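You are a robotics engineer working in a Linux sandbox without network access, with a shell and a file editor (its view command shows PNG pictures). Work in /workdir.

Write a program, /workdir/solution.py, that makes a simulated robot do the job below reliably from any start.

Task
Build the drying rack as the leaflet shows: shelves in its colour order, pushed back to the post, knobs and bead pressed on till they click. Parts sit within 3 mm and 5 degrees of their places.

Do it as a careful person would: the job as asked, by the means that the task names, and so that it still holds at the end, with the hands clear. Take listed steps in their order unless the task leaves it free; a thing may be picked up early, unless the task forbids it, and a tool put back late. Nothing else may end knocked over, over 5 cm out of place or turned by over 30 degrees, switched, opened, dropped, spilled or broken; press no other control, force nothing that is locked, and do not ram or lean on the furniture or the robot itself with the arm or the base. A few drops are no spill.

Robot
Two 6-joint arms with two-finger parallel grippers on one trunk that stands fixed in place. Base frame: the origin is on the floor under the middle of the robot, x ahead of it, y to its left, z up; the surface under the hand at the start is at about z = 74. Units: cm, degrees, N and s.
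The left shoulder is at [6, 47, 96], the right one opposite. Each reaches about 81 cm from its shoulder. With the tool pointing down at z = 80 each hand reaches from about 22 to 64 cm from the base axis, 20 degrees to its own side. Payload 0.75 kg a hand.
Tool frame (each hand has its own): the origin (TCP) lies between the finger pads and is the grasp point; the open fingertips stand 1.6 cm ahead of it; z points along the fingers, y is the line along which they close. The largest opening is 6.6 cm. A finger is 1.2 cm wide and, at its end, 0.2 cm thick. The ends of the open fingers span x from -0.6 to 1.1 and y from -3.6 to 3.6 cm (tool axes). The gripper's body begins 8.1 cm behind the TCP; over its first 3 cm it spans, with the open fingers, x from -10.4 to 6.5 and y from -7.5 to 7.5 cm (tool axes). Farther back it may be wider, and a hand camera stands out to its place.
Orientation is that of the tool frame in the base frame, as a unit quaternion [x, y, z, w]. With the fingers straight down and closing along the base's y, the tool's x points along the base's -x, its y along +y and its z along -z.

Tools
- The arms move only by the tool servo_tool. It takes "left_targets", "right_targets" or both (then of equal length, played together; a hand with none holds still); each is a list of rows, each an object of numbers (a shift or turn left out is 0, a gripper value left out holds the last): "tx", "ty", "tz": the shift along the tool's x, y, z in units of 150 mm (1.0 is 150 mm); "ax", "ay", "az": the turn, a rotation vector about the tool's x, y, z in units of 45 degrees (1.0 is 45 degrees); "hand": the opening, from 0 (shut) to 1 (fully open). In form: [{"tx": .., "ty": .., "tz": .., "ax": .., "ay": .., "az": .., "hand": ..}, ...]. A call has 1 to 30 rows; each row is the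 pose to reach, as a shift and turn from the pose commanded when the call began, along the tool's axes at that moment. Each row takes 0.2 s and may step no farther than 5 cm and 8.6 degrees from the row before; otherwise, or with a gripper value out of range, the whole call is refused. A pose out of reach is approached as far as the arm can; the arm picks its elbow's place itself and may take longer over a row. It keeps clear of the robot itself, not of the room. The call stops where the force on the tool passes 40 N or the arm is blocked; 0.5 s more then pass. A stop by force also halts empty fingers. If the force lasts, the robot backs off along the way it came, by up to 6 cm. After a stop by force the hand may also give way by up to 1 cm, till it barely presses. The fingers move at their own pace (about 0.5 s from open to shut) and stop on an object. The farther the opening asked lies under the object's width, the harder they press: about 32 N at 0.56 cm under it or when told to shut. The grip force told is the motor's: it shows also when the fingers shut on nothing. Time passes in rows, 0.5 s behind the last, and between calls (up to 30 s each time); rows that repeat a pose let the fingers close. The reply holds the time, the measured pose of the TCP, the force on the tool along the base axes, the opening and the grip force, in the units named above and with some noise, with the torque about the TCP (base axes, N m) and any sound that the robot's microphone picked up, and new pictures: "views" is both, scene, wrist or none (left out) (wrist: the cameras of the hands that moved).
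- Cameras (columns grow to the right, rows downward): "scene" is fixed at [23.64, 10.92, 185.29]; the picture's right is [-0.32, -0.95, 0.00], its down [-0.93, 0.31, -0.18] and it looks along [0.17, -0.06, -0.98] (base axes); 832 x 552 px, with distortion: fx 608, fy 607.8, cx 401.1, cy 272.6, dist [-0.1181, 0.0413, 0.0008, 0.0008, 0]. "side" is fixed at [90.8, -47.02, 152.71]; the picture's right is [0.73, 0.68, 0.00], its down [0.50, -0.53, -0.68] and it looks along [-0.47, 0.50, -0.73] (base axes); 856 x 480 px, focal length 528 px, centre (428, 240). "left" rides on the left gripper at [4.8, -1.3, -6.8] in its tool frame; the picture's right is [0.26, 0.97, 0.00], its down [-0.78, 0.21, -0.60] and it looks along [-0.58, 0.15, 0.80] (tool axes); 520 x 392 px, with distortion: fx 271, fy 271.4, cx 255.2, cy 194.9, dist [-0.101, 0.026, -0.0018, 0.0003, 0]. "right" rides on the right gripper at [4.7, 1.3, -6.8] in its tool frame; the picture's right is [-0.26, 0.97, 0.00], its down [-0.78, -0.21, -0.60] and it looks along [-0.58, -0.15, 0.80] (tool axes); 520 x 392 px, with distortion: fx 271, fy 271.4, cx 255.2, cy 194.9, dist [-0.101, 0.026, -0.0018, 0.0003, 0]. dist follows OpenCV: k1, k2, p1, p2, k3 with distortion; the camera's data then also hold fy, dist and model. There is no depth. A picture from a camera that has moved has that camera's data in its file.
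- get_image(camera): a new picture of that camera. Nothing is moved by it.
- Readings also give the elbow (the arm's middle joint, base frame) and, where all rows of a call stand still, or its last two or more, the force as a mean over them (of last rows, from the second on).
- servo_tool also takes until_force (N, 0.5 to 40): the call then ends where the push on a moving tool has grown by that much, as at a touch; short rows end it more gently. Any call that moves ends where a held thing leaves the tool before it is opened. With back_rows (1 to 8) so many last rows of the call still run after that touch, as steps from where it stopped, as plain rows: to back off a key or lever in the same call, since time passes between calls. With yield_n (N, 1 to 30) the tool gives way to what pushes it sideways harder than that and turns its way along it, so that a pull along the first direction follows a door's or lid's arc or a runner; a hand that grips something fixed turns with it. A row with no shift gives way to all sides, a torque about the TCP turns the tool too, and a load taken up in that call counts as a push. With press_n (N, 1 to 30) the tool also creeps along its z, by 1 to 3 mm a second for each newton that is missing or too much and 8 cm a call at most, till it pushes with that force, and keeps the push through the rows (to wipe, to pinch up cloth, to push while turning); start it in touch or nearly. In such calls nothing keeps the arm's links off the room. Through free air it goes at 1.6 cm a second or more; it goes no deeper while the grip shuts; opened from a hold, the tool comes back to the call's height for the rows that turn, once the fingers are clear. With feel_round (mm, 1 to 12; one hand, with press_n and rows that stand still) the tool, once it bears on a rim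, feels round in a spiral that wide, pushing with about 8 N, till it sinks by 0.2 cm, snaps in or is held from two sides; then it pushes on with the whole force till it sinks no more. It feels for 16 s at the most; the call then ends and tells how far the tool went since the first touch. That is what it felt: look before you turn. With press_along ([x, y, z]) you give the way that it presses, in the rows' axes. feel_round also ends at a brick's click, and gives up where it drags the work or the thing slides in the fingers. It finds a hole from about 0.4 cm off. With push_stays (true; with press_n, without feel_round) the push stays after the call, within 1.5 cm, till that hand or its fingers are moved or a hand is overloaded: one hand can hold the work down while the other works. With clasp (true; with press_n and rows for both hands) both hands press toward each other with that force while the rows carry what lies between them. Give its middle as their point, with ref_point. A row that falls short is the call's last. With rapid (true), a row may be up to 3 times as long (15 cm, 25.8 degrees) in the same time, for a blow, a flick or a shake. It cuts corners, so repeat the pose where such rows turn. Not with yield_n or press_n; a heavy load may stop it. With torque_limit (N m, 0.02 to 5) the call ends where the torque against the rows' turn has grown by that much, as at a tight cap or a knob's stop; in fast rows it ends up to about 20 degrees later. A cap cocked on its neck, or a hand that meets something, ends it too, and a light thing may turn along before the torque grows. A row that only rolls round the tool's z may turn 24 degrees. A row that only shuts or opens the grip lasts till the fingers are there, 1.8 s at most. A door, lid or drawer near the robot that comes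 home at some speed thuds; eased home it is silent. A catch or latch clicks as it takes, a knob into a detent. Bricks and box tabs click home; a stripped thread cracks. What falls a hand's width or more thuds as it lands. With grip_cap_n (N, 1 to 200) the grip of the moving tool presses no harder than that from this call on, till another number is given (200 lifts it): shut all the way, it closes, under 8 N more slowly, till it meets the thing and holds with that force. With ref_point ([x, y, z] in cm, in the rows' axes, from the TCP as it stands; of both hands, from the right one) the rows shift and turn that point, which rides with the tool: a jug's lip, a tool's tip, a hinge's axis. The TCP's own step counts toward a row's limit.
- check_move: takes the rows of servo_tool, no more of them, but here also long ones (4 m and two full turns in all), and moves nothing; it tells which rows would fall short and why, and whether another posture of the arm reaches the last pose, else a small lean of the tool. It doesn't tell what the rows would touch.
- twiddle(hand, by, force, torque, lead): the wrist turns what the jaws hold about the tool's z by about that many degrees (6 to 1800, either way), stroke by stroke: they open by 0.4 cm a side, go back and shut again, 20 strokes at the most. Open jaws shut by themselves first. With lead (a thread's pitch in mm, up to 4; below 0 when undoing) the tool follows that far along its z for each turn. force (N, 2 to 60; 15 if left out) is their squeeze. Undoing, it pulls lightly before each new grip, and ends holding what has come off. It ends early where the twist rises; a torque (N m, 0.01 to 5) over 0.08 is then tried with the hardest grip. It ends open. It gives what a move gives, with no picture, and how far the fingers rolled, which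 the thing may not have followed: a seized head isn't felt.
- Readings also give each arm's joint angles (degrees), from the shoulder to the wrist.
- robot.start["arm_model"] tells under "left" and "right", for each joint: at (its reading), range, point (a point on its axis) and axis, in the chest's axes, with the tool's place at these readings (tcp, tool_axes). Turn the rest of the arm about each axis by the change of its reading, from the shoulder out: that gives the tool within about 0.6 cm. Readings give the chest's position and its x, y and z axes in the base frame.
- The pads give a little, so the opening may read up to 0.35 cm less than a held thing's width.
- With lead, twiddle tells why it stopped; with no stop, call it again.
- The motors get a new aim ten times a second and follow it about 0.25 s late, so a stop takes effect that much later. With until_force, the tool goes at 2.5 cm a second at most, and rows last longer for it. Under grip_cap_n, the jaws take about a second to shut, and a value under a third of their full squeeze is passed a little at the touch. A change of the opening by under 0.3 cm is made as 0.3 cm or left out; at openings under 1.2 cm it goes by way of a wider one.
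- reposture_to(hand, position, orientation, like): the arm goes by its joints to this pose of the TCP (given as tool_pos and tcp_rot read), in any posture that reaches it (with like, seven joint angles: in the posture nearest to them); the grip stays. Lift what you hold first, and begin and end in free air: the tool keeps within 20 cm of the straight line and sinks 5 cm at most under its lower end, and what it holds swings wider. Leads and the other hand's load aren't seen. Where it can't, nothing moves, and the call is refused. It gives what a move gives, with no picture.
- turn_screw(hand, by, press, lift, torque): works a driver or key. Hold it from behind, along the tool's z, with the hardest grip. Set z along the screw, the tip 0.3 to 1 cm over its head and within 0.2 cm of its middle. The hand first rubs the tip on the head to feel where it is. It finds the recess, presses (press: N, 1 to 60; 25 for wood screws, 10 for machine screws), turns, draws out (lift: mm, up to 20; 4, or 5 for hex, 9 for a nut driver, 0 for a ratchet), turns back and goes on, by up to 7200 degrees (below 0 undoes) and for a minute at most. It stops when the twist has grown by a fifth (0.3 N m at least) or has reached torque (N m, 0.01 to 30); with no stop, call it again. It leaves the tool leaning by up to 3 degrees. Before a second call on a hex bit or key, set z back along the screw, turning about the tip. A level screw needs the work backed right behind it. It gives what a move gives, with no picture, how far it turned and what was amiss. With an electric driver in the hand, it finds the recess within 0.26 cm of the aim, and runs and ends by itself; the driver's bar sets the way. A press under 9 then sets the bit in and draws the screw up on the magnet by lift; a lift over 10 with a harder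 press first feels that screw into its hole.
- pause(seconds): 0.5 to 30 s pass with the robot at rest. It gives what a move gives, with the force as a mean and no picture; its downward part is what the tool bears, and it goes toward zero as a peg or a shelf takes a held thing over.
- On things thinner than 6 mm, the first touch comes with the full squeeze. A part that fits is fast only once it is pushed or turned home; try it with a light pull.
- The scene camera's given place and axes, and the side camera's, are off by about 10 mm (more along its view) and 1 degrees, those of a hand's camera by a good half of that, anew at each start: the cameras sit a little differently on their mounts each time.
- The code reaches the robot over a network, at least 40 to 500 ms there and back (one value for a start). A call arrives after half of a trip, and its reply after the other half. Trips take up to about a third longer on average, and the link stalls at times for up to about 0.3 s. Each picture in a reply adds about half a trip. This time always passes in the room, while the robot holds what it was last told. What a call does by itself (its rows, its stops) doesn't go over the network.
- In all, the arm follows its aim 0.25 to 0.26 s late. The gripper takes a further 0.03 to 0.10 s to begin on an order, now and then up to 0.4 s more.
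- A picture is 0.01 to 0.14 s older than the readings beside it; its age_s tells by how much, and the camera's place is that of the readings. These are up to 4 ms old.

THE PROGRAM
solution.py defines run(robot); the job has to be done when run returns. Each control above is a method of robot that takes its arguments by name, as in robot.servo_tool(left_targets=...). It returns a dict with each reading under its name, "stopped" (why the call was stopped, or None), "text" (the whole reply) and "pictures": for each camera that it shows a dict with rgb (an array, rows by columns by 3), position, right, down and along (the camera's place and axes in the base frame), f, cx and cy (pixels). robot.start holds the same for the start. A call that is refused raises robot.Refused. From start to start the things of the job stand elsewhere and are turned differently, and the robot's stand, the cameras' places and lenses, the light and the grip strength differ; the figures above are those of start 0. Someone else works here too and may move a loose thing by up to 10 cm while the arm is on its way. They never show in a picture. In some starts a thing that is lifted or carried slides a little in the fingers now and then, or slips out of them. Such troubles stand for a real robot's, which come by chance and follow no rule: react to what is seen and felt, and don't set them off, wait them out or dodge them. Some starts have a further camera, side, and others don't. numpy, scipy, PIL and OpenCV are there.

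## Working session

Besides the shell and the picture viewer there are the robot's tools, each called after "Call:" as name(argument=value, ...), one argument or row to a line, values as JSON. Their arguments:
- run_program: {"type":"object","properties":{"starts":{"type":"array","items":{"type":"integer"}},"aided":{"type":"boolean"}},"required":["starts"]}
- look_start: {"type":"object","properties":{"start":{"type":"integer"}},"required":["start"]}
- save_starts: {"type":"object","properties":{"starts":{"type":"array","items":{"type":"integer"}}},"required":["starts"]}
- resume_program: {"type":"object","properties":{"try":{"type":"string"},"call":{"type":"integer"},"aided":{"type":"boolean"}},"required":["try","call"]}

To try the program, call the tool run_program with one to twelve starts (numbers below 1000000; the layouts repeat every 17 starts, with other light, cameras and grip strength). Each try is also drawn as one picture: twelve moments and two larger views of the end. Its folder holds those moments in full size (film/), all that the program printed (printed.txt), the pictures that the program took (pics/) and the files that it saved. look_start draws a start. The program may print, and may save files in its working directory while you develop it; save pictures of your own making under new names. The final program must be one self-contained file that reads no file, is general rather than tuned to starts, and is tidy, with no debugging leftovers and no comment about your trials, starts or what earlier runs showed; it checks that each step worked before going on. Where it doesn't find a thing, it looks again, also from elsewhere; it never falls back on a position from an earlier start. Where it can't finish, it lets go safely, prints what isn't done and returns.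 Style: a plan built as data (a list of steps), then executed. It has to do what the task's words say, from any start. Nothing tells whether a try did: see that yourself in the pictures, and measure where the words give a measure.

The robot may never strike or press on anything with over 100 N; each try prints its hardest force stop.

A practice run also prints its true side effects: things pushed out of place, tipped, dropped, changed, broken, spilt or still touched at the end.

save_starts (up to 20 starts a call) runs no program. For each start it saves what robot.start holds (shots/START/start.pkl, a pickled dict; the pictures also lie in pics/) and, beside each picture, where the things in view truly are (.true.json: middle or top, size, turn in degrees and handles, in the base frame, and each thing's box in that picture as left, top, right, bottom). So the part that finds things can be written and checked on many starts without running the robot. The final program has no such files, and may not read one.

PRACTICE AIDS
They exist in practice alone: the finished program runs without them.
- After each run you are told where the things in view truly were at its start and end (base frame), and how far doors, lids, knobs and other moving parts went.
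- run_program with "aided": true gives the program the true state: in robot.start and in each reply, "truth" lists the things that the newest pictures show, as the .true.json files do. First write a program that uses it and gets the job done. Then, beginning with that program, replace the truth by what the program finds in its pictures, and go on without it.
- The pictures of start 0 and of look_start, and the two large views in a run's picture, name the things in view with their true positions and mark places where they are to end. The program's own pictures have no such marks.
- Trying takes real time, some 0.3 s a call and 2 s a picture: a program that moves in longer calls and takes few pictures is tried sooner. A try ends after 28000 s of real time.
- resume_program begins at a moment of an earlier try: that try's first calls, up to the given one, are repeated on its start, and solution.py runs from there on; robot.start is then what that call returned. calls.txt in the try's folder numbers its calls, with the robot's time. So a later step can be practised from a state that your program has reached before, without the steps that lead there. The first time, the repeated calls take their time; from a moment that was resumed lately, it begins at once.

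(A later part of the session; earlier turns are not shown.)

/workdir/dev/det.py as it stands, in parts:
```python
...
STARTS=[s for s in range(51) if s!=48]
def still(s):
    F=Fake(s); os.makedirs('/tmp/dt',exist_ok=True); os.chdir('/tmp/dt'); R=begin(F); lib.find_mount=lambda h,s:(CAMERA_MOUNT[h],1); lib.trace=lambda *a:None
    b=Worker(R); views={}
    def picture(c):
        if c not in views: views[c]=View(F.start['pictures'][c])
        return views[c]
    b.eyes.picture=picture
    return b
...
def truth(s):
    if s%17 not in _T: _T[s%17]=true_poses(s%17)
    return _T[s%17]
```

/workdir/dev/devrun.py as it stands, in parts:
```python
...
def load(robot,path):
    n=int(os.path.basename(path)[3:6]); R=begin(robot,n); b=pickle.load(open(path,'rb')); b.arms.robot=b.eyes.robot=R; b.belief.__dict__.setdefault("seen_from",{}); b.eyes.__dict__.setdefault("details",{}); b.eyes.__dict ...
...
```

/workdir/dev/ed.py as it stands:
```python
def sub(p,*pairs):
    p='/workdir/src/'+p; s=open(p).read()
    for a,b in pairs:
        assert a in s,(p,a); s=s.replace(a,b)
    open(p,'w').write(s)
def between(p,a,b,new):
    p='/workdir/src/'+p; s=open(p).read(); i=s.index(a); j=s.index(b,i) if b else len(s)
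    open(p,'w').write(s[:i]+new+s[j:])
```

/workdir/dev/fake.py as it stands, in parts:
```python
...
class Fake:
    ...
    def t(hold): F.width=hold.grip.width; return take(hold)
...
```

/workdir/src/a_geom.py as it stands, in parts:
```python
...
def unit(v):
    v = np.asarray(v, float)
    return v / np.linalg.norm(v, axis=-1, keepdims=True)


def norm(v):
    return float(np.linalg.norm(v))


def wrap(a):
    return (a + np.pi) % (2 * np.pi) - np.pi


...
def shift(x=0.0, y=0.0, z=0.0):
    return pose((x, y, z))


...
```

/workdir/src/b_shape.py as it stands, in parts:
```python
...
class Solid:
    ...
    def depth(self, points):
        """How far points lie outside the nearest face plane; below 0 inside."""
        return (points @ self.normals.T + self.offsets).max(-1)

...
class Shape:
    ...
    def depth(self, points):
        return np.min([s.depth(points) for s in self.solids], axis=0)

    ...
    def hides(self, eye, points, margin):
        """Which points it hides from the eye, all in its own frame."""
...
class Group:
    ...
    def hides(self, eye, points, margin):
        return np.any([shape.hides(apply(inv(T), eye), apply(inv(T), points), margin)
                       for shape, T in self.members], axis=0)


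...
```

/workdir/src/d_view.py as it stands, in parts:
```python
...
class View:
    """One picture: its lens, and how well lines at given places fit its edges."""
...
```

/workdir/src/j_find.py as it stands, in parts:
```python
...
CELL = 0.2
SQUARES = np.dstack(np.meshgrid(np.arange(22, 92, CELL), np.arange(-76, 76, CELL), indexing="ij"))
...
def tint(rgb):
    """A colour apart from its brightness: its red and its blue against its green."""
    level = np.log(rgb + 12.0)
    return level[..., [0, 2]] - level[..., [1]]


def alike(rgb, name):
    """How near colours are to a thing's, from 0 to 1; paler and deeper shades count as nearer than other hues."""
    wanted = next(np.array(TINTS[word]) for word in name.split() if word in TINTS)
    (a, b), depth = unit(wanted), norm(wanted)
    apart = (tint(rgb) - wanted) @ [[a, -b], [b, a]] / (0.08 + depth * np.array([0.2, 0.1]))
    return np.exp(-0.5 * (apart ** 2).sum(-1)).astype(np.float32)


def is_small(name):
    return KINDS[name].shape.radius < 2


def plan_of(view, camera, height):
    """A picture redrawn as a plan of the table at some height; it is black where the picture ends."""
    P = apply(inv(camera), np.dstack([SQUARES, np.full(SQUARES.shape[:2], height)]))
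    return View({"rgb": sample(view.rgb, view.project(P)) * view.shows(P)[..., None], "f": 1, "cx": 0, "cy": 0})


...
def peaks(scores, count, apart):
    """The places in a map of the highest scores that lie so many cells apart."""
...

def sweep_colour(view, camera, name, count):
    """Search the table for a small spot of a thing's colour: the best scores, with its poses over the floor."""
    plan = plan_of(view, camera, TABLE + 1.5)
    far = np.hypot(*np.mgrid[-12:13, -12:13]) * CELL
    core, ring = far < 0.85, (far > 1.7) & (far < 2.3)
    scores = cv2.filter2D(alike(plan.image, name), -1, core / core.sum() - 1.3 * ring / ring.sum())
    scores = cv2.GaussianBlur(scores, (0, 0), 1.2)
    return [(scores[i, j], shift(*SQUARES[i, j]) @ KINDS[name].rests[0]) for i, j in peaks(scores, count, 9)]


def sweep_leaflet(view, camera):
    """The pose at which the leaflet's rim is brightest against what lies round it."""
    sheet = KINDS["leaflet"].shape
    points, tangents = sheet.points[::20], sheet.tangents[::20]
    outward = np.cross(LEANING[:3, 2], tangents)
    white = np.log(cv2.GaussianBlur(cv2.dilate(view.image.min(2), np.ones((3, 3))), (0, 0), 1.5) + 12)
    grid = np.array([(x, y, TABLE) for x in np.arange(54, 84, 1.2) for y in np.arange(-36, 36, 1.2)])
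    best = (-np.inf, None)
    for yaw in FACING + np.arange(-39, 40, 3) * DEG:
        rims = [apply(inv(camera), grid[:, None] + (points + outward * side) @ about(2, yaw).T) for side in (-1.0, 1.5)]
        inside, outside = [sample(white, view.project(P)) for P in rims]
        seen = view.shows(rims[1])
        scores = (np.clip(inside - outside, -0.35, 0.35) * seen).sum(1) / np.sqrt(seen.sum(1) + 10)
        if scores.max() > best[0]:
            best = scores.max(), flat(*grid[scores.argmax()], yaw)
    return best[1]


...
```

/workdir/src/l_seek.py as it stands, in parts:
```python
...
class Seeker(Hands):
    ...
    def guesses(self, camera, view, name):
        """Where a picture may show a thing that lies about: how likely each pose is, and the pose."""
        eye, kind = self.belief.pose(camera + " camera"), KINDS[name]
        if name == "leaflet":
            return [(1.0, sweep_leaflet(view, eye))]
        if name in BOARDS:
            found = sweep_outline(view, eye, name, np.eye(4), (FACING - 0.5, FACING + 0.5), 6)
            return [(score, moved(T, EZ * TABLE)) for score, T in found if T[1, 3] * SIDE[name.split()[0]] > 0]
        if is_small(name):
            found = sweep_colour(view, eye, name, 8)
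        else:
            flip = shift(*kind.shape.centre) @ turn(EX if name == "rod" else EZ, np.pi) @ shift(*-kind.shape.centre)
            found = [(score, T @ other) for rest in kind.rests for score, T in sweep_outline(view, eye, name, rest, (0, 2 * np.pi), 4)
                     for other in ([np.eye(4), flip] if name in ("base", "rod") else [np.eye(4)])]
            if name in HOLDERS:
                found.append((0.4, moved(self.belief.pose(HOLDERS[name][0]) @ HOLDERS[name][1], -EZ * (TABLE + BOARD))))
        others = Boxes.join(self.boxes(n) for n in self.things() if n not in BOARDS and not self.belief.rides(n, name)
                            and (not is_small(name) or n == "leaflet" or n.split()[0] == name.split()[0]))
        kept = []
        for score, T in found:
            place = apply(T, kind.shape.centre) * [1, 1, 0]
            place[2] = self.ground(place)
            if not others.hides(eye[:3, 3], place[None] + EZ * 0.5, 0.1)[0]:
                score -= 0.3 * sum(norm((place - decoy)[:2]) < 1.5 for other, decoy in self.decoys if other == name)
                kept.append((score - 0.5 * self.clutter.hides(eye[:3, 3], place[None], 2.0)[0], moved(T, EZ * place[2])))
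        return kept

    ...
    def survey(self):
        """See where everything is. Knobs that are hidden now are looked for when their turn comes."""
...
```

View /workdir/v/m.jpg

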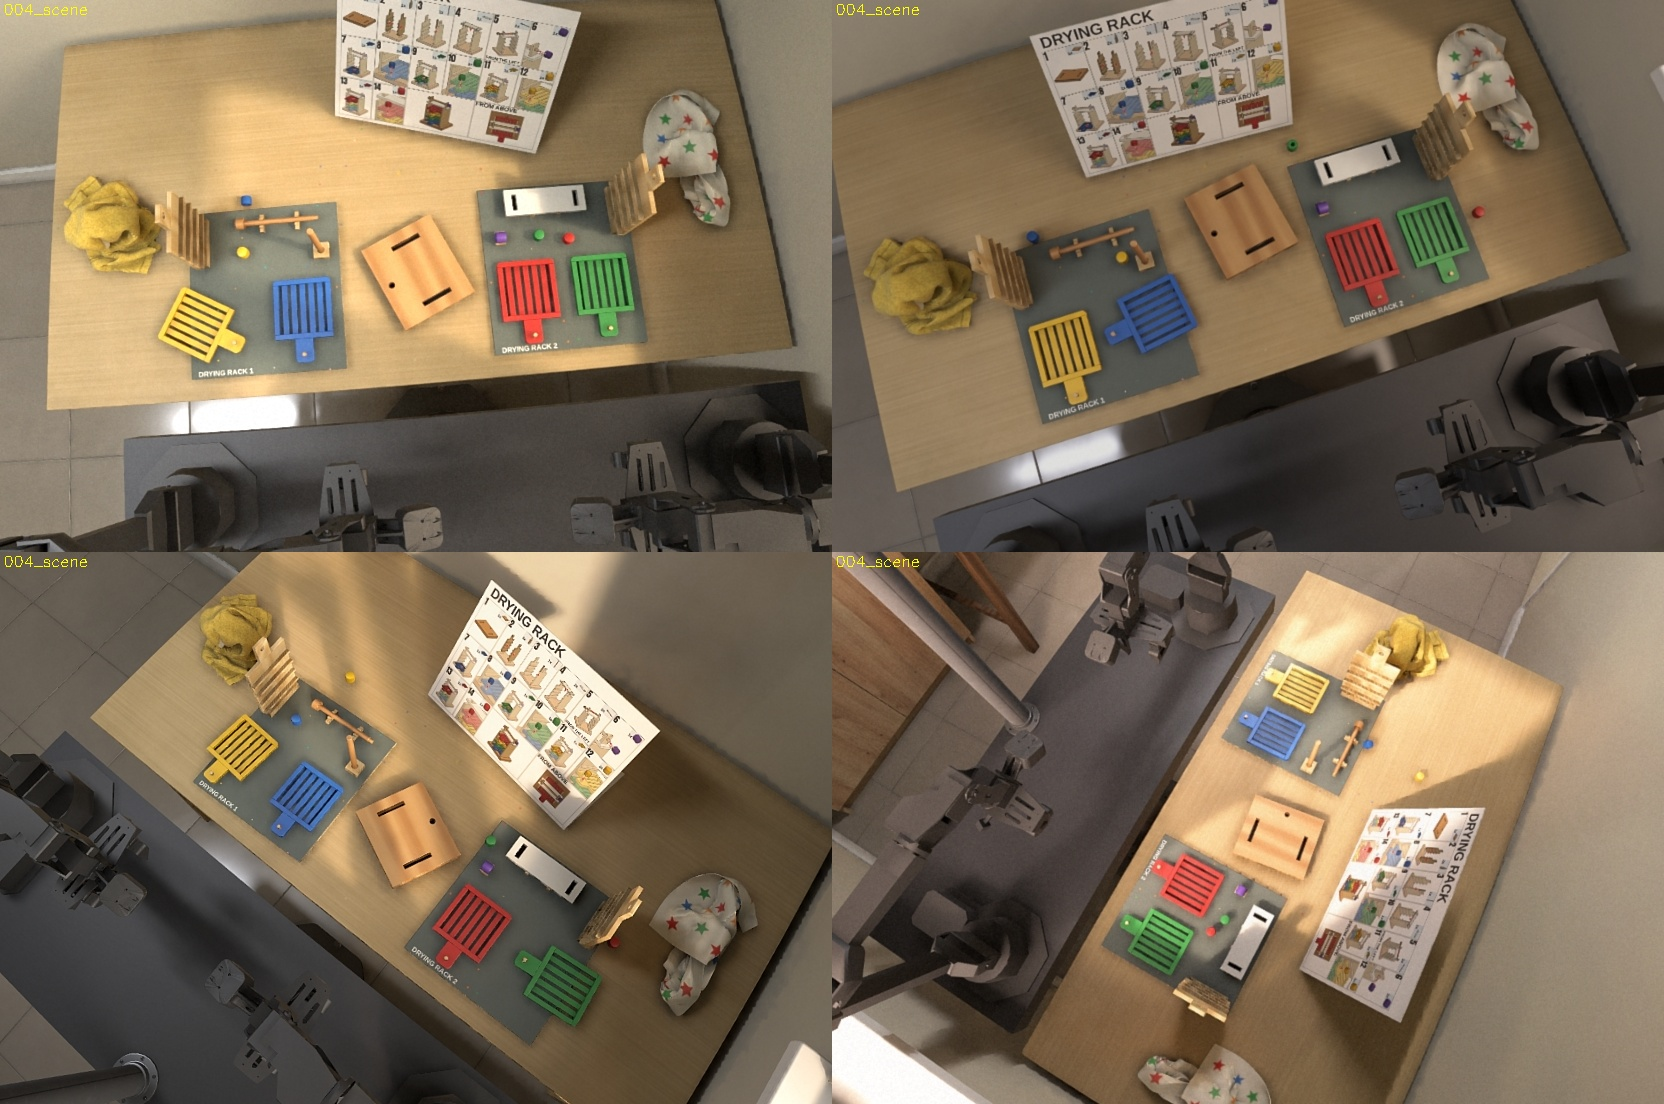

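View /workdir/v/m2.jpg

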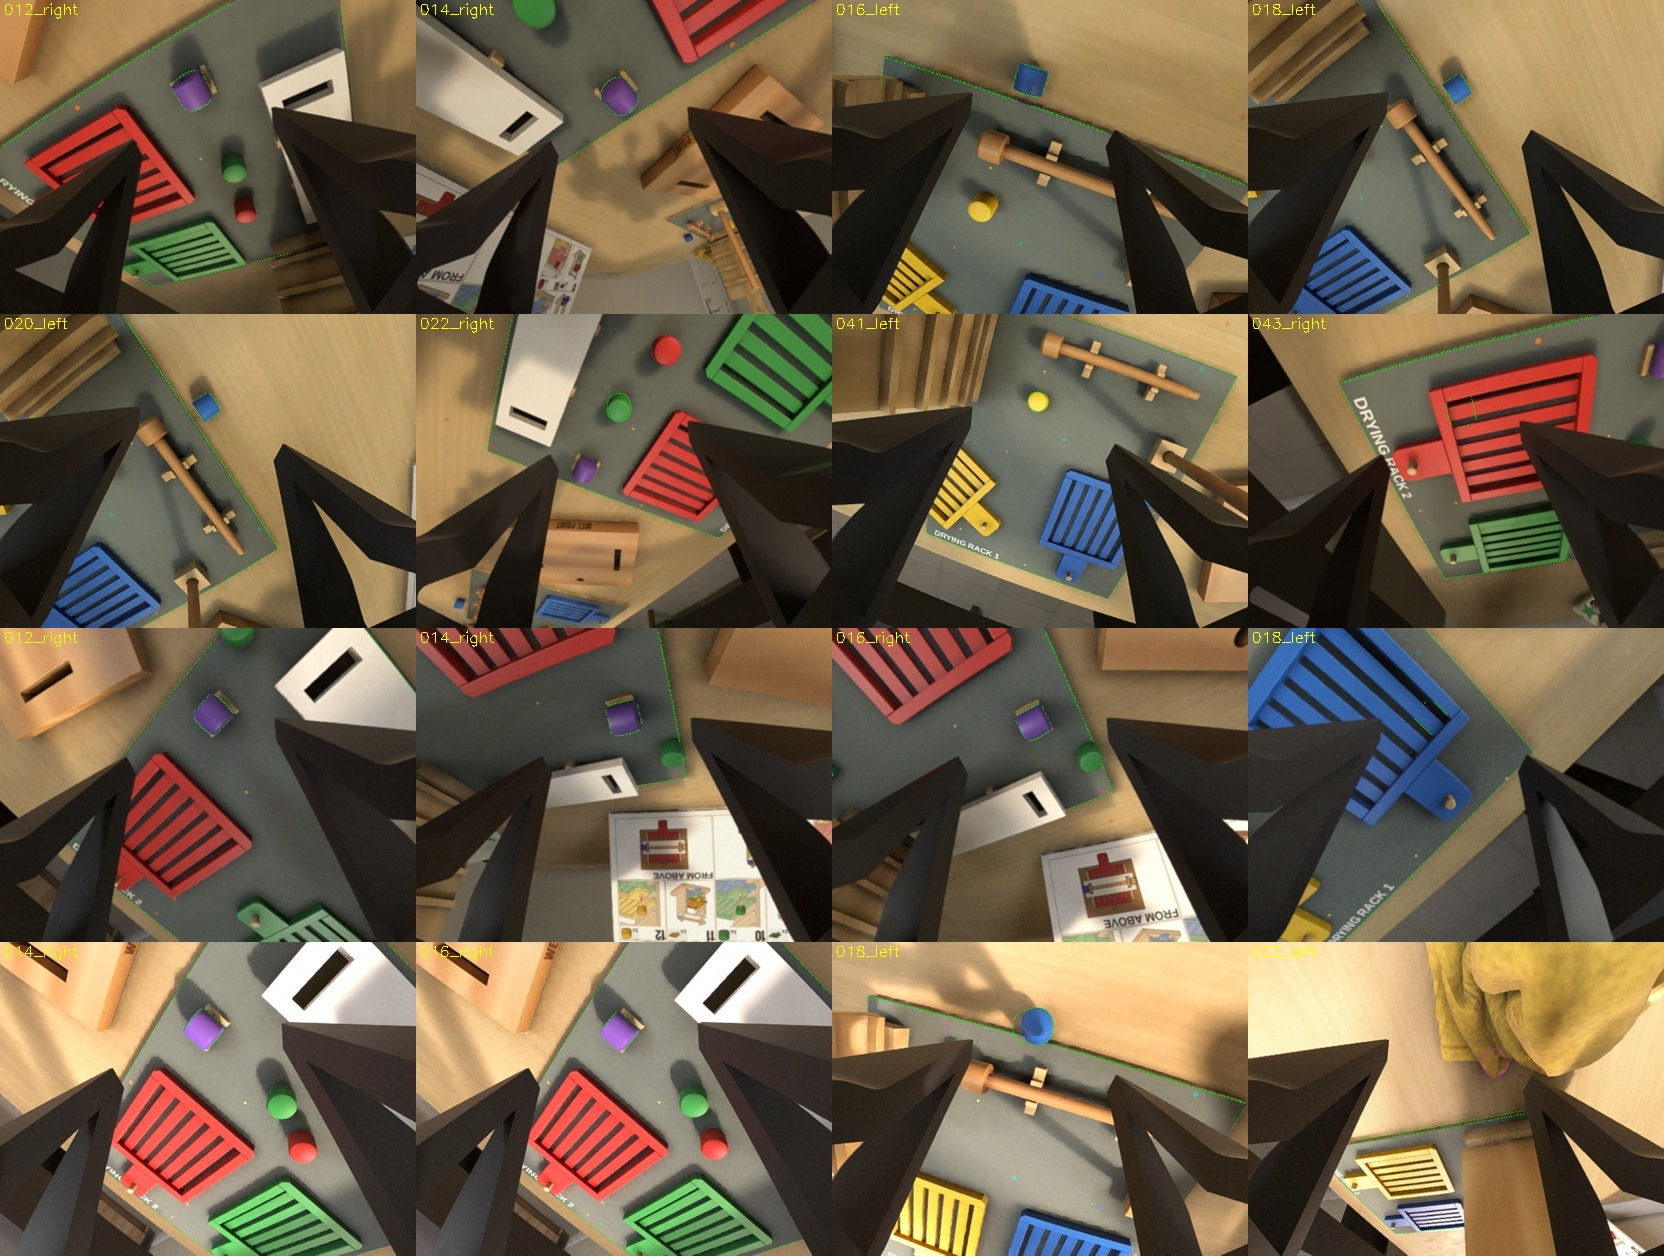

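```bash
cd /workdir && cat dev/det.py dev/t34.py dev/lib.py dev/ed.py
```

```text
from fake import *
STARTS=[s for s in range(51) if s!=48]
def still(s):
    F=Fake(s); os.makedirs('/tmp/dt',exist_ok=True); os.chdir('/tmp/dt'); R=begin(F); lib.find_mount=lambda h,s:(CAMERA_MOUNT[h],1); lib.trace=lambda *a:None
    b=Worker(R); views={}
    def picture(c):
        if c not in views: views[c]=View(F.start['pictures'][c])
        return views[c]
    b.eyes.picture=picture
    return b
_T={}
def truth(s):
    if s%17 not in _T: _T[s%17]=true_poses(s%17)
    return _T[s%17]
from det import *
import devrun
for s in map(int,sys.argv[1:]):
    b=still(s); os.makedirs('/tmp/dt/%d'%s,exist_ok=True); os.chdir('/tmp/dt/%d'%s); G['file']=open('log.txt','w'); G['truth']=truth(s); lib.trace=devrun.trace
    b.stand_aside=lambda:None; b.watch=b.rest=lambda *a:False; b.find=lambda n:log('FIND',n); t0=time.time()
    try: b.survey(); v=b.eyes.picture('scene'); colour_order(v,b.belief.pose('leaflet','scene camera'))
    except Exception: log(traceback.format_exc())
    log('time %.0f'%(time.time()-t0),len(b.clutter.centres))
import glob,os
_here='/workdir/src'
for _f in ['_head.py']+sorted(os.path.basename(f) for f in glob.glob(_here+'/[a-y]_*.py')):
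    exec(compile(open(_here+'/'+_f).read(),_here+'/'+_f,'exec'),globals())
import pickle,json,sys,time
np.set_printoptions(precision=2,suppress=True,linewidth=200)
def sub(p,*pairs):
    p='/workdir/src/'+p; s=open(p).read()
    for a,b in pairs:
        assert a in s,(p,a); s=s.replace(a,b)
    open(p,'w').write(s)
def between(p,a,b,new):
    p='/workdir/src/'+p; s=open(p).read(); i=s.index(a); j=s.index(b,i) if b else len(s)
    open(p,'w').write(s[:i]+new+s[j:])
```

```bash
cd /workdir/dev && cat > t37.py <<'E'
from det import *
for s in map(int,sys.argv[1:]):
    b=still(s); b.stand_aside=lambda:None; b.watch=b.rest=lambda *a:False; b.find=lambda n:None
    try: b.survey()
    except Exception as e: print(s,repr(e)); continue
    b.arms.robot=b.eyes.robot=None; del b.eyes.picture, b.stand_aside,b.watch,b.rest,b.find; b.arms.reply=None
    pickle.dump(b,open('/tmp/dt/w%d.pkl'%s,'wb'))
E
time (OMP_NUM_THREADS=1 python t37.py $(seq 0 24) & OMP_NUM_THREADS=1 python t37.py $(seq 25 47) 49 50; wait)
```

```text
22 KeyError('base')
real	2m37.378s
user	4m59.211s
sys	0m6.356s
```

```bash
cd /workdir/dev && cat > t38.py <<'E'
from det import *
rows=[];tiles={c:[] for c in COLOURS}
for s in STARTS:
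    st=pickle.load(open(f'/workdir/shots/{s}/start.pkl','rb')); tr=truth(s)
    for cam in st['pictures']:
        v=View(st['pictures'][cam])
        for tt in json.load(open(f'/workdir/shots/{s}/pics/000_{cam}.true.json'))['things']:
            if tt['name']=='shelf knob' and 'box' in tt:
                c=min([n for n in tr if 'knob' in n],key=lambda n:norm(tr[n][:3,3]-tt['centre']))
                if norm(tr[c][:3,3]-tt['centre'])>0.5: continue
                x0,y0,x1,y1=tt['box']; u,w=(x0+x1)//2,(y0+y1)//2; r=max(1,min(x1-x0,y1-y0)//5)
                if not(20<u<v.size[0]-20 and 20<w<v.size[1]-20): continue
                px=v.image[w-r:w+r+1,u-r:u+r+1].reshape(-1,3); t=tint(px).mean(0)
                rows.append((c.split()[0],s,cam,t,px.mean(0)))
for c in COLOURS:
    W=np.array(TINTS[c]); R=[r for r in rows if r[0]==c]
    d=np.array([r[3]@unit(W)/norm(W) for r in R]); a=np.array([wrap(math.atan2(*r[3])-math.atan2(*W))/DEG for r in R])
    print(c,len(R),'depth',np.percentile(d,[0,3,10,25,50,75,95,100]),'angle',np.percentile(a,[0,3,10,25,50,75,90,97,100]))
    for i in np.argsort(d)[:6]: print('   ',R[i][1:3],d[i].round(2),a[i].round(0),R[i][4].round())
E
python t38.py
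```

```text
blue 131 depth [0.27 0.76 0.82 0.91 1.03 1.1  1.22 1.34] angle [-10.93  -7.78  -4.86  -2.93  -0.85   1.16   4.15   7.23  25.59]
    (14, 'side') 0.27 26.0 [47. 49. 59.]
    (28, 'left') 0.36 7.0 [41. 47. 58.]
    (13, 'side') 0.72 -1.0 [29. 41. 61.]
    (45, 'left') 0.73 8.0 [50. 65. 98.]
    (49, 'side') 0.77 5.0 [ 56.  72. 105.]
    (13, 'scene') 0.77 1.0 [33. 47. 71.]
green 155 depth [0.7  0.84 0.88 0.95 1.   1.05 1.17 1.31] angle [-14.22  -8.3   -5.77  -3.6   -1.18   1.38   3.31   5.37   9.7 ]
    (10, 'side') 0.7 -14.0 [64. 86. 55.]
    (23, 'scene') 0.72 -6.0 [ 86. 128.  82.]
    (37, 'scene') 0.82 1.0 [51. 87. 55.]
    (41, 'side') 0.83 1.0 [ 69. 116.  73.]
    (24, 'side') 0.83 6.0 [ 64. 114.  75.]
    (0, 'scene') 0.84 -1.0 [ 62. 104.  64.]
yellow 135 depth [0.5  0.73 0.96 1.05 1.19 1.31 1.4  1.51] angle [-20.41  -2.98  -2.    -0.51   0.55   1.75   3.12   5.6   10.59]
    (35, 'left') 0.5 -20.0 [216. 161. 100.]
    (1, 'left') 0.53 -18.0 [173. 129.  77.]
    (42, 'scene') 0.59 5.0 [254. 237. 129.]
    (27, 'scene') 0.6 -19.0 [104.  73.  38.]
    (42, 'side') 0.73 4.0 [253. 230. 109.]
    (22, 'side') 0.75 1.0 [240. 208.  97.]
red 116 depth [0.67 0.84 0.88 0.94 0.98 1.03 1.12 1.22] angle [-4.   -2.77 -1.48 -0.42  0.89  2.5   4.18  7.53 13.43]
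    (32, 'right') 0.67 1.0 [48. 19. 17.]
    (35, 'scene') 0.75 1.0 [148.  66.  61.]
    (10, 'scene') 0.76 4.0 [139.  60.  53.]
    (37, 'scene') 0.83 5.0 [55. 18. 14.]
    (6, 'right') 0.85 1.0 [101.  37.  33.]
    (44, 'right') 0.86 4.0 [90. 34. 29.]
```

```bash
cd /workdir/dev && python - <<'E'
from ed import *
between('j_find.py','def alike','def is_small','''def alike(rgb, name):
    """How near colours are to a thing's, from 0 to 1. Paint keeps its hue in any light, but not its depth."""
    wanted = next(np.array(TINTS[word]) for word in name.split() if word in TINTS)
    (a, b), depth = unit(wanted), norm(wanted)
    along, across = np.moveaxis(tint(rgb) @ np.float32([[a, -b], [b, a]]), -1, 0)
    if depth > 0.55:
        near = np.clip(4 * (along / depth - 0.35), 0, 1) * np.exp(-0.5 * (across / (0.04 + 0.11 * np.abs(along))) ** 2)
    else:
        near = np.exp(-0.5 * (((along - depth) / (0.08 + 0.2 * depth)) ** 2 + (across / (0.08 + 0.1 * depth)) ** 2))
    return near.astype(np.float32)


''')
between('j_find.py','def sweep_colour','def sweep_leaflet','''def sweep_colour(view, camera, name, count):
    """Search the table for a lone spot of a thing's colour: the best scores, with its poses over the floor."""
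    near = alike(plan_of(view, camera, TABLE + 1.3).image, name)
    x, y = np.mgrid[-14:15, -14:15] * CELL
    far, bearing = np.hypot(x, y), np.arctan2(y, x)
    sectors = [(far > 2.0) & (far < 2.7) & (np.cos(bearing - a * DEG) > 0.87) for a in range(0, 360, 45)]
    core, *around = [cv2.filter2D(near, -1, mask / mask.sum()) for mask in [far < 0.95, *sectors]]
    scores = cv2.GaussianBlur(core - 0.6 * np.max(around, 0) - np.mean(around, 0), (0, 0), 1.0)
    return [(scores[i, j], shift(*SQUARES[i, j]) @ KINDS[name].rests[0]) for i, j in peaks(scores, count, 9)]


''')
sub('l_seek.py',("if not others.hides(eye[:3, 3], place[None] + EZ * 0.5, 0.1)[0]:","if not others.hides(eye[:3, 3], place[None], 0.3 * is_small(name))[0]:"))
E
cat > t39.py <<'E'
from det import *
lib.trace=lambda *a:None
out=[]
for s in STARTS:
    if not os.path.exists('/tmp/dt/w%d.pkl'%s): continue
    b=pickle.load(open('/tmp/dt/w%d.pkl'%s,'rb')); st=pickle.load(open(f'/workdir/shots/{s}/start.pkl','rb')); tr=truth(s)
    for cam in b.overhead[:int(sys.argv[1])]:
        v=View(st['pictures'][cam]); shown=[np.array(t['centre']) for t in json.load(open(f'/workdir/shots/{s}/pics/000_{cam}.true.json'))['things'] if t['name']=='shelf knob']
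        for c in COLOURS:
            n=c+' knob'; g=b.guesses(cam,v,n); P=tr.get(n); vis=P is not None and any(norm(P[:3,3]-x)<0.3 for x in shown)
            good=[sc for sc,T in g if P is not None and norm((T-P)[:2,3])<4.5]; bad=[(sc,T) for sc,T in g if P is None or norm((T-P)[:2,3])>=4.5]
            gs=max(good,default=-1); bs,BT=max(bad,key=lambda x:x[0],default=(-1,np.eye(4)))
            out.append((vis,gs,bs))
            if (vis and gs<0.5) or bs>0.25: print(s,cam,c,vis,'true %.2f false %.2f'%(gs,bs),BT[:2,3],'' if P is None else P[:2,3],'shelf' if c+' shelf' in b.belief.local else 'noshelf')
o=np.array(out); print(np.percentile(o[o[:,0]>0,1],[0,5,10,50]),np.percentile(o[:,2],[50,90,95,100]))
E
time python t39.py 2
```

```text
0 scene red True true 0.96 false 0.52 [ 44.  -15.8] [ 48.2 -27.5] noshelf
1 scene blue True true 0.43 false -0.21 [ 62.  -52.8] [47.4 39.1] shelf
1 scene green True true 0.74 false 0.59 [ 24.  -33.8] [35.4 -8.8] shelf
1 side blue True true 0.42 false -0.34 [ 62.4 -52.2] [47.4 39.1] shelf
2 scene blue True true 0.69 false 0.85 [34.8 32.6] [62.2 39.1] noshelf
2 scene red True true 0.33 false -0.05 [ 64.  -46.4] [ 48.9 -23.8] shelf
2 side yellow True true 0.78 false 0.30 [75.   9.2] [51.4 39.9] shelf
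3 scene red True true -1.00 false 0.04 [ 62.  -51.4] [ 55.1 -34.6] shelf
4 scene red True true 0.44 false 0.06 [ 47.6 -56.6] [ 31.  -28.2] shelf
4 side green True true 0.44 false 0.12 [ 67.6 -49.8] [ 37.7 -19.1] shelf
4 side red True true 0.39 false 0.22 [ 59.2 -55.2] [ 31.  -28.2] shelf
5 scene blue True true 0.45 false -0.27 [ 68.2 -62.4] [51.5 26.4] shelf
5 scene red False true -1.00 false 0.53 [ 63.2 -61.8]  shelf
5 side blue True true 0.26 false -0.34 [ 68.  -60.6] [51.5 26.4] shelf
5 side green True true 0.88 false 0.62 [ 39.6 -40. ] [ 55.  -22.8] shelf
6 scene blue True true 0.29 false -0.45 [ 67.  -60.2] [53.1 21.9] shelf
6 scene green True true 0.45 false 0.17 [ 41.8 -49.2] [ 34.6 -17.9] shelf
6 scene red True true -1.00 false 0.07 [ 62.  -59.6] [ 48.4 -37. ] shelf
6 side blue True true 0.41 false 0.13 [41.2  5.6] [53.1 21.9] shelf
6 side green True true 0.54 false 0.40 [ 42.  -47.6] [ 34.6 -17.9] shelf
6 side yellow True true 0.36 false -1.00 [0. 0.] [61.6 18.5] shelf
7 scene blue True true 0.41 false 0.19 [34.   8.8] [52.6 27.7] noshelf
7 scene yellow True true 0.46 false -1.00 [0. 0.] [58.6 36.1] shelf
7 scene red True true 0.94 false 0.79 [ 44.  -21.4] [ 50. -36.] noshelf
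7 side blue True true 0.41 false 0.06 [35.4  8.6] [52.6 27.7] noshelf
7 side green True true 0.91 false 0.45 [ 37.2 -34.8] [ 50.3 -16. ] shelf
8 scene red True true 0.41 false 0.02 [ 60.8 -55.4] [ 43.5 -21.9] shelf
8 side green True true 0.34 false -0.32 [ 36.  -34.6] [ 45. -18.] shelf
8 side yellow True true -1.00 false 0.13 [ 69.2 -21.2] [71.3 35.4] shelf
8 side red True true 0.43 false 0.01 [65.6 10.6] [ 43.5 -21.9] shelf
9 scene blue True true 0.36 false 0.13 [ 62.6 -56.4] [48.1 29.5] shelf
9 scene green True true 0.93 false 0.53 [ 67.  -57.8] [ 43.1 -27.6] shelf
9 scene red True true -1.00 false 0.24 [ 58.6 -68.2] [ 43.1 -48.7] shelf
9 side blue True true 0.37 false 0.16 [ 62.8 -57.2] [48.1 29.5] shelf
9 side green True true 0.45 false 0.24 [ 60.6 -60.6] [ 43.1 -27.6] shelf
9 side red True true 0.64 false 0.56 [ 58.6 -64.6] [ 43.1 -48.7] shelf
10 scene blue True true 0.30 false 0.43 [43.6 11.8] [61.9 33.8] noshelf
10 scene green True true 0.60 false 0.41 [ 29.6 -37.6] [ 64.1 -19.3] noshelf
10 side blue True true 0.32 false 0.13 [39.8 24.4] [61.9 33.8] noshelf
10 side green True true 0.31 false 0.31 [ 31.  -38.2] [ 64.1 -19.3] noshelf
11 scene blue True true -1.00 false -0.36 [ 63.  -48.4] [47.4 38. ] shelf
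11 scene green True true 0.44 false -0.16 [ 67.4 -50. ] [54.  -7.3] shelf
11 side red True true -1.00 false 0.07 [ 25.  -11.6] [ 38.9 -25. ] shelf
12 scene red True true 0.39 false 0.48 [ 29.6 -15.2] [ 49.4 -39.6] noshelf
12 side red True true 0.36 false 0.16 [ 71.  -63.4] [ 49.4 -39.6] noshelf
13 scene blue True true 0.37 false 0.09 [33.2 23.4] [58.7 34.6] noshelf
13 scene green True true 0.92 false 0.34 [ 49.8 -63.4] [ 49.3 -25. ] shelf
13 scene yellow True true 0.41 false 0.10 [ 40.8 -48.4] [51.6 33.8] shelf
13 scene red True true 0.24 false 0.35 [ 53.  -66.8] [ 48.4 -37.5] shelf
13 side blue True true 0.37 false 0.00 [ 50.8 -19.6] [58.7 34.6] noshelf
13 side green True true 0.80 false 0.63 [ 38.4 -40.4] [ 49.3 -25. ] shelf
13 side yellow True true -1.00 false 0.08 [ 37.6 -43.2] [51.6 33.8] shelf
14 scene green True true 0.45 false 0.10 [ 66.6 -62.2] [ 39.7 -29.3] shelf
14 side blue True true 0.11 false 0.00 [ 36.2 -13. ] [66.1 19.4] shelf
14 side green True true 0.34 false 0.11 [ 67.2 -64.4] [ 39.7 -29.3] shelf
14 side yellow True true 0.42 false -1.00 [0. 0.] [71.7 21.1] shelf
14 side red True true -1.00 false 0.24 [ 58.4 -62.2] [ 40.8 -53.1] shelf
15 scene red True true 0.44 false 0.02 [ 58.4 -56.8] [ 45. -36.] shelf
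15 side blue True true 0.38 false 0.05 [26.6 20.2] [46.1 18.3] shelf
15 side yellow True true 0.27 false -0.36 [ 49.4 -44.6] [58.1 26.2] shelf
15 side red True true 0.33 false 0.04 [ 70.  -64.6] [ 45. -36.] shelf
16 scene red True true 0.47 false 0.14 [ 64.4 -66.4] [ 50.1 -38.3] shelf
16 side yellow True true -0.22 false 0.76 [37.2 31.2] [63.3 33.7] noshelf
16 side red True true 0.45 false 0.16 [ 64.  -62.8] [ 50.1 -38.3] shelf
17 scene red True true 0.41 false 0.12 [ 63.4 -51.4] [ 48.2 -27.5] shelf
17 side green True true 0.25 false -0.29 [ 73.2 -50.2] [ 46.6 -10.9] shelf
18 scene blue True true -1.00 false -0.18 [ 64.  -51.8] [47.4 39.1] shelf
19 scene yellow True true 0.43 false 0.03 [56.6 47.6] [51.4 39.9] shelf
19 scene red True true 0.46 false 0.51 [ 63.8 -46. ] [ 48.9 -23.8] shelf
19 side yellow True true 0.45 false 0.05 [55.2 52.6] [51.4 39.9] shelf
19 side red True true 0.35 false -1.00 [0. 0.] [ 48.9 -23.8] shelf
20 scene yellow True true 0.19 false 0.40 [27.6 51.6] [77.  51.4] noshelf
20 scene red True true -0.25 false -0.00 [ 63.4 -51.4] [ 55.1 -34.6] shelf
20 side yellow True true -0.04 false 0.17 [22. 28.] [77.  51.4] noshelf
20 side red True true -0.09 false 0.07 [ 65.  -49.8] [ 55.1 -34.6] shelf
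21 scene yellow True true 0.80 false 0.76 [26.2 45.2] [68.9 32.5] noshelf
21 scene red True true 0.44 false -0.02 [ 58.2 -57. ] [ 31.  -28.2] shelf
21 side blue True true 0.25 false -0.50 [34.8 54. ] [63.3 38.9] shelf
21 side red True true 0.41 false -0.36 [ 68.4 -54.4] [ 31.  -28.2] shelf
23 scene blue True true 0.45 false -0.29 [ 69.8 -61. ] [53.1 21.9] shelf
23 scene green True true 0.27 false -0.08 [ 74.2 -62.6] [ 34.6 -17.9] shelf
23 scene red True true 0.47 false 0.02 [ 64.8 -60.6] [ 48.4 -37. ] shelf
23 side blue True true 0.44 false -1.00 [0. 0.] [53.1 21.9] shelf
23 side red True true 0.43 false -0.20 [ 74.6 -68.2] [ 48.4 -37. ] shelf
24 scene blue True true -1.00 false -0.27 [ 68.6 -56.4] [52.6 27.7] shelf
24 scene green True true 0.85 false 0.44 [ 51.6 -63. ] [ 50.3 -16. ] shelf
24 scene red True true -1.00 false -0.00 [ 54.8 -66.2] [ 50. -36.] shelf
24 side red True true 0.89 false 0.54 [ 64.6 -55.6] [ 50. -36.] shelf
25 scene yellow True true 0.85 false 0.71 [28.8 39.4] [71.3 35.4] noshelf
26 scene blue True true 0.44 false -1.00 [0. 0.] [48.1 29.5] shelf
26 scene green True true 0.92 false 0.41 [ 63.6 -61.2] [ 43.1 -27.6] shelf
26 scene yellow True true 0.92 false 0.52 [28.4 44.2] [56.3 12.9] noshelf
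26 scene red True true 0.25 false 0.22 [ 55.2 -70.2] [ 43.1 -48.7] shelf
27 scene yellow True true 0.27 false 0.53 [33.6 31.6] [52.5 18.4] noshelf
27 scene red True true 0.27 false 0.10 [ 63.4 -67. ] [ 40.4 -49.7] shelf
27 side yellow True true 0.92 false 0.54 [51.  49.8] [52.5 18.4] noshelf
27 side red True true 0.11 false -0.00 [ 73.  -64.2] [ 40.4 -49.7] shelf
28 scene blue True true 0.43 false -0.24 [ 66.  -46.2] [47.4 38. ] shelf
28 scene yellow True true 0.95 false 0.82 [31.2 39. ] [72.5 32.2] noshelf
28 scene red True true 0.42 false -0.01 [ 59.8 -56.2] [ 38.9 -25. ] shelf
28 side blue True true 0.44 false 0.00 [36.4 55.8] [47.4 38. ] shelf
28 side red True true 0.41 false 0.10 [ 24.8 -12.2] [ 38.9 -25. ] shelf
29 scene red True true 0.45 false 0.12 [ 63.2 -67.2] [ 49.4 -39.6] shelf
29 side red True true 0.44 false 0.14 [ 64.4 -64.8] [ 49.4 -39.6] shelf
30 scene yellow True true 0.47 false -0.39 [ 71.  -69.6] [51.6 33.8] shelf
30 scene red True true 0.45 false 0.04 [ 52.4 -67.4] [ 48.4 -37.5] shelf
30 side blue True true -1.00 false 0.00 [44.2 50.2] [58.7 34.6] shelf
30 side yellow True true 0.29 false -0.40 [ 40.2 -42.2] [51.6 33.8] shelf
30 side red True true 0.10 false -0.38 [ 54.8 -61.8] [ 48.4 -37.5] shelf
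31 scene red True true 0.85 false 0.57 [ 58. -60.] [ 40.8 -53.1] shelf
31 side red True true -1.00 false 0.52 [ 58.4 -61.8] [ 40.8 -53.1] shelf
32 scene red True true -1.00 false -0.18 [ 48.6 -67.4] [ 45. -36.] shelf
32 side blue True true 0.36 false -0.06 [ 65.2 -53. ] [46.1 18.3] shelf
33 scene yellow True true 0.46 false 0.04 [66.4 -1.4] [63.3 33.7] shelf
33 scene red True true 0.45 false 0.08 [ 55.6 -65.6] [ 50.1 -38.3] shelf
33 side yellow True true 0.26 false -0.07 [52.6 59. ] [63.3 33.7] shelf
33 side red True true 0.44 false 0.17 [ 64.8 -63.8] [ 50.1 -38.3] shelf
34 scene red True true 0.43 false 0.10 [ 52.8 -61.2] [ 48.2 -27.5] shelf
34 side red True true 0.34 false 0.01 [ 73.6 -59.2] [ 48.2 -27.5] shelf
35 scene blue True true 0.22 false -0.26 [ 63.  -51.4] [47.4 39.1] shelf
35 scene red True true 0.19 false 0.02 [ 46.8 -61.4] [ 35.9 -44.3] shelf
35 side blue True true -1.00 false -0.33 [ 63.6 -49.8] [47.4 39.1] shelf
35 side red True true 0.02 false 0.10 [ 67.8 -58.8] [ 35.9 -44.3] shelf
36 scene yellow True true 0.93 false 0.30 [33.4 40.2] [51.4 39.9] noshelf
36 scene red True true 0.43 false 0.06 [ 62.6 -57. ] [ 48.9 -23.8] shelf
36 side red True true 0.43 false 0.09 [ 72.8 -54.4] [ 48.9 -23.8] shelf
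37 scene red True true 0.17 false 0.11 [ 63.4 -51.8] [ 55.1 -34.6] shelf
37 side yellow True true -1.00 false 0.07 [50.2 64.6] [77.  51.4] noshelf
37 side red True true 0.22 false 0.06 [41.8 -3.6] [ 55.1 -34.6] shelf
39 scene blue True true 0.47 false 0.17 [ 70.4 -60.4] [51.5 26.4] shelf
39 scene green True true 0.89 false 0.46 [ 74.8 -61.8] [ 55.  -22.8] shelf
39 scene red False true -1.00 false 0.34 [ 74.6 -67.2]  shelf
39 side blue True true 0.38 false 0.02 [30.8 10.4] [51.5 26.4] shelf
39 side red False true -1.00 false 0.71 [ 53.4 -54.6]  shelf
40 scene blue True true 0.43 false -0.36 [ 69.4 -62.4] [53.1 21.9] shelf
40 scene green True true 0.64 false 0.35 [ 40.8 -46.6] [ 34.6 -17.9] noshelf
40 scene red True true -1.00 false -0.04 [ 55.4 -72.2] [ 48.4 -37. ] shelf
40 side blue True true 0.43 false -0.40 [ 67.8 -63.2] [53.1 21.9] shelf
41 scene blue True true 0.46 false 0.39 [35.8  5. ] [52.6 27.7] shelf
41 scene yellow True true 0.47 false 0.09 [ 54.8 -52.4] [58.6 36.1] shelf
41 scene red True true -1.00 false 0.10 [ 64.2 -58.6] [ 50. -36.] shelf
41 side blue True true 0.44 false 0.05 [41.8 22. ] [52.6 27.7] shelf
41 side green True true 0.89 false 0.29 [ 38.  -33.6] [ 50.3 -16. ] shelf
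41 side yellow True true 0.44 false 0.12 [52.  50.6] [58.6 36.1] shelf
42 scene yellow True true 0.76 false 0.49 [29.4 46.8] [71.3 35.4] noshelf
42 scene red True true 0.35 false -0.04 [ 47.4 -55.2] [ 43.5 -21.9] shelf
42 side blue True true 0.72 false 0.25 [39.6 33.2] [56.4 37. ] shelf
42 side green True true 0.20 false -0.20 [ 68.2 -48.8] [ 45. -18.] shelf
42 side red True true 0.42 false 0.15 [ 60.  -54.6] [ 43.5 -21.9] shelf
43 scene green True true 0.95 false 0.50 [ 70.2 -54.6] [ 43.1 -27.6] shelf
43 scene red True true 0.76 false 0.38 [ 62.2 -63.8] [ 43.1 -48.7] shelf
43 side red True true 0.82 false 0.33 [ 66.6 -16.4] [ 43.1 -48.7] shelf
44 scene blue True true 0.34 false 0.15 [ 66.6 -56. ] [61.9 33.8] noshelf
44 scene green True true 0.76 false 0.49 [ 49.6 -62.8] [ 64.1 -19.3] shelf
44 scene red True true 0.08 false 0.43 [ 53.  -66.4] [ 40.4 -49.7] shelf
44 side blue True true 0.30 false -0.28 [ 60.6 -67.6] [61.9 33.8] noshelf
44 side green True true 0.82 false 0.27 [ 49.  -62.4] [ 64.1 -19.3] shelf
44 side yellow True true -1.00 false -0.20 [50.  48.4] [52.5 18.4] shelf
44 side red True true 0.82 false 0.60 [ 52.4 -64.4] [ 40.4 -49.7] shelf
45 scene blue True true 0.30 false 0.16 [40.4 24.6] [47.4 38. ] shelf
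45 scene red True true 0.45 false 0.11 [ 59.2 -57.6] [ 38.9 -25. ] shelf
45 side blue True true 0.43 false 0.08 [25.8 30.6] [47.4 38. ] shelf
45 side red True true 0.45 false 0.12 [ 25.8 -12.6] [ 38.9 -25. ] shelf
46 scene red True true 0.43 false 0.07 [ 64.2 -65.8] [ 49.4 -39.6] shelf
46 side red True true 0.39 false 0.17 [ 29.4 -24.2] [ 49.4 -39.6] shelf
47 scene blue True true 0.41 false -0.29 [ 68.4 -58.8] [58.7 34.6] shelf
47 scene yellow True true 0.40 false 0.58 [31.  33.2] [51.6 33.8] noshelf
47 scene red True true 0.36 false 0.07 [ 64.6 -68. ] [ 48.4 -37.5] shelf
47 side blue True true 0.91 false 0.34 [ 68.4 -54. ] [58.7 34.6] shelf
47 side red True true 0.33 false 0.14 [ 44.  -17.6] [ 48.4 -37.5] shelf
49 scene blue True true -1.00 false 0.00 [36.8 47.8] [46.1 18.3] shelf
49 scene green True true 0.67 false 0.73 [ 41.  -43.4] [ 34.8 -13. ] shelf
49 scene red True true -1.00 false -0.02 [ 60.2 -55.2] [ 45. -36.] shelf
50 scene green True true 0.98 false 0.84 [ 35.2 -36.6] [ 58.5 -18.5] noshelf
50 scene yellow True true 0.29 false 0.14 [49.8 14.8] [63.3 33.7] shelf
50 scene red True true -1.00 false -0.04 [ 63.6 -55.6] [ 50.1 -38.3] shelf
50 side green True true 0.91 false 0.37 [ 34.4 -36.4] [ 58.5 -18.5] noshelf
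50 side yellow True true -1.00 false 0.10 [ 55.6 -43.8] [63.3 33.7] shelf
[-1.   -1.    0.24  0.76] [0.06 0.38 0.53 0.85]
real	1m9.663s
user	1m9.199s
sys	0m1.260s
```

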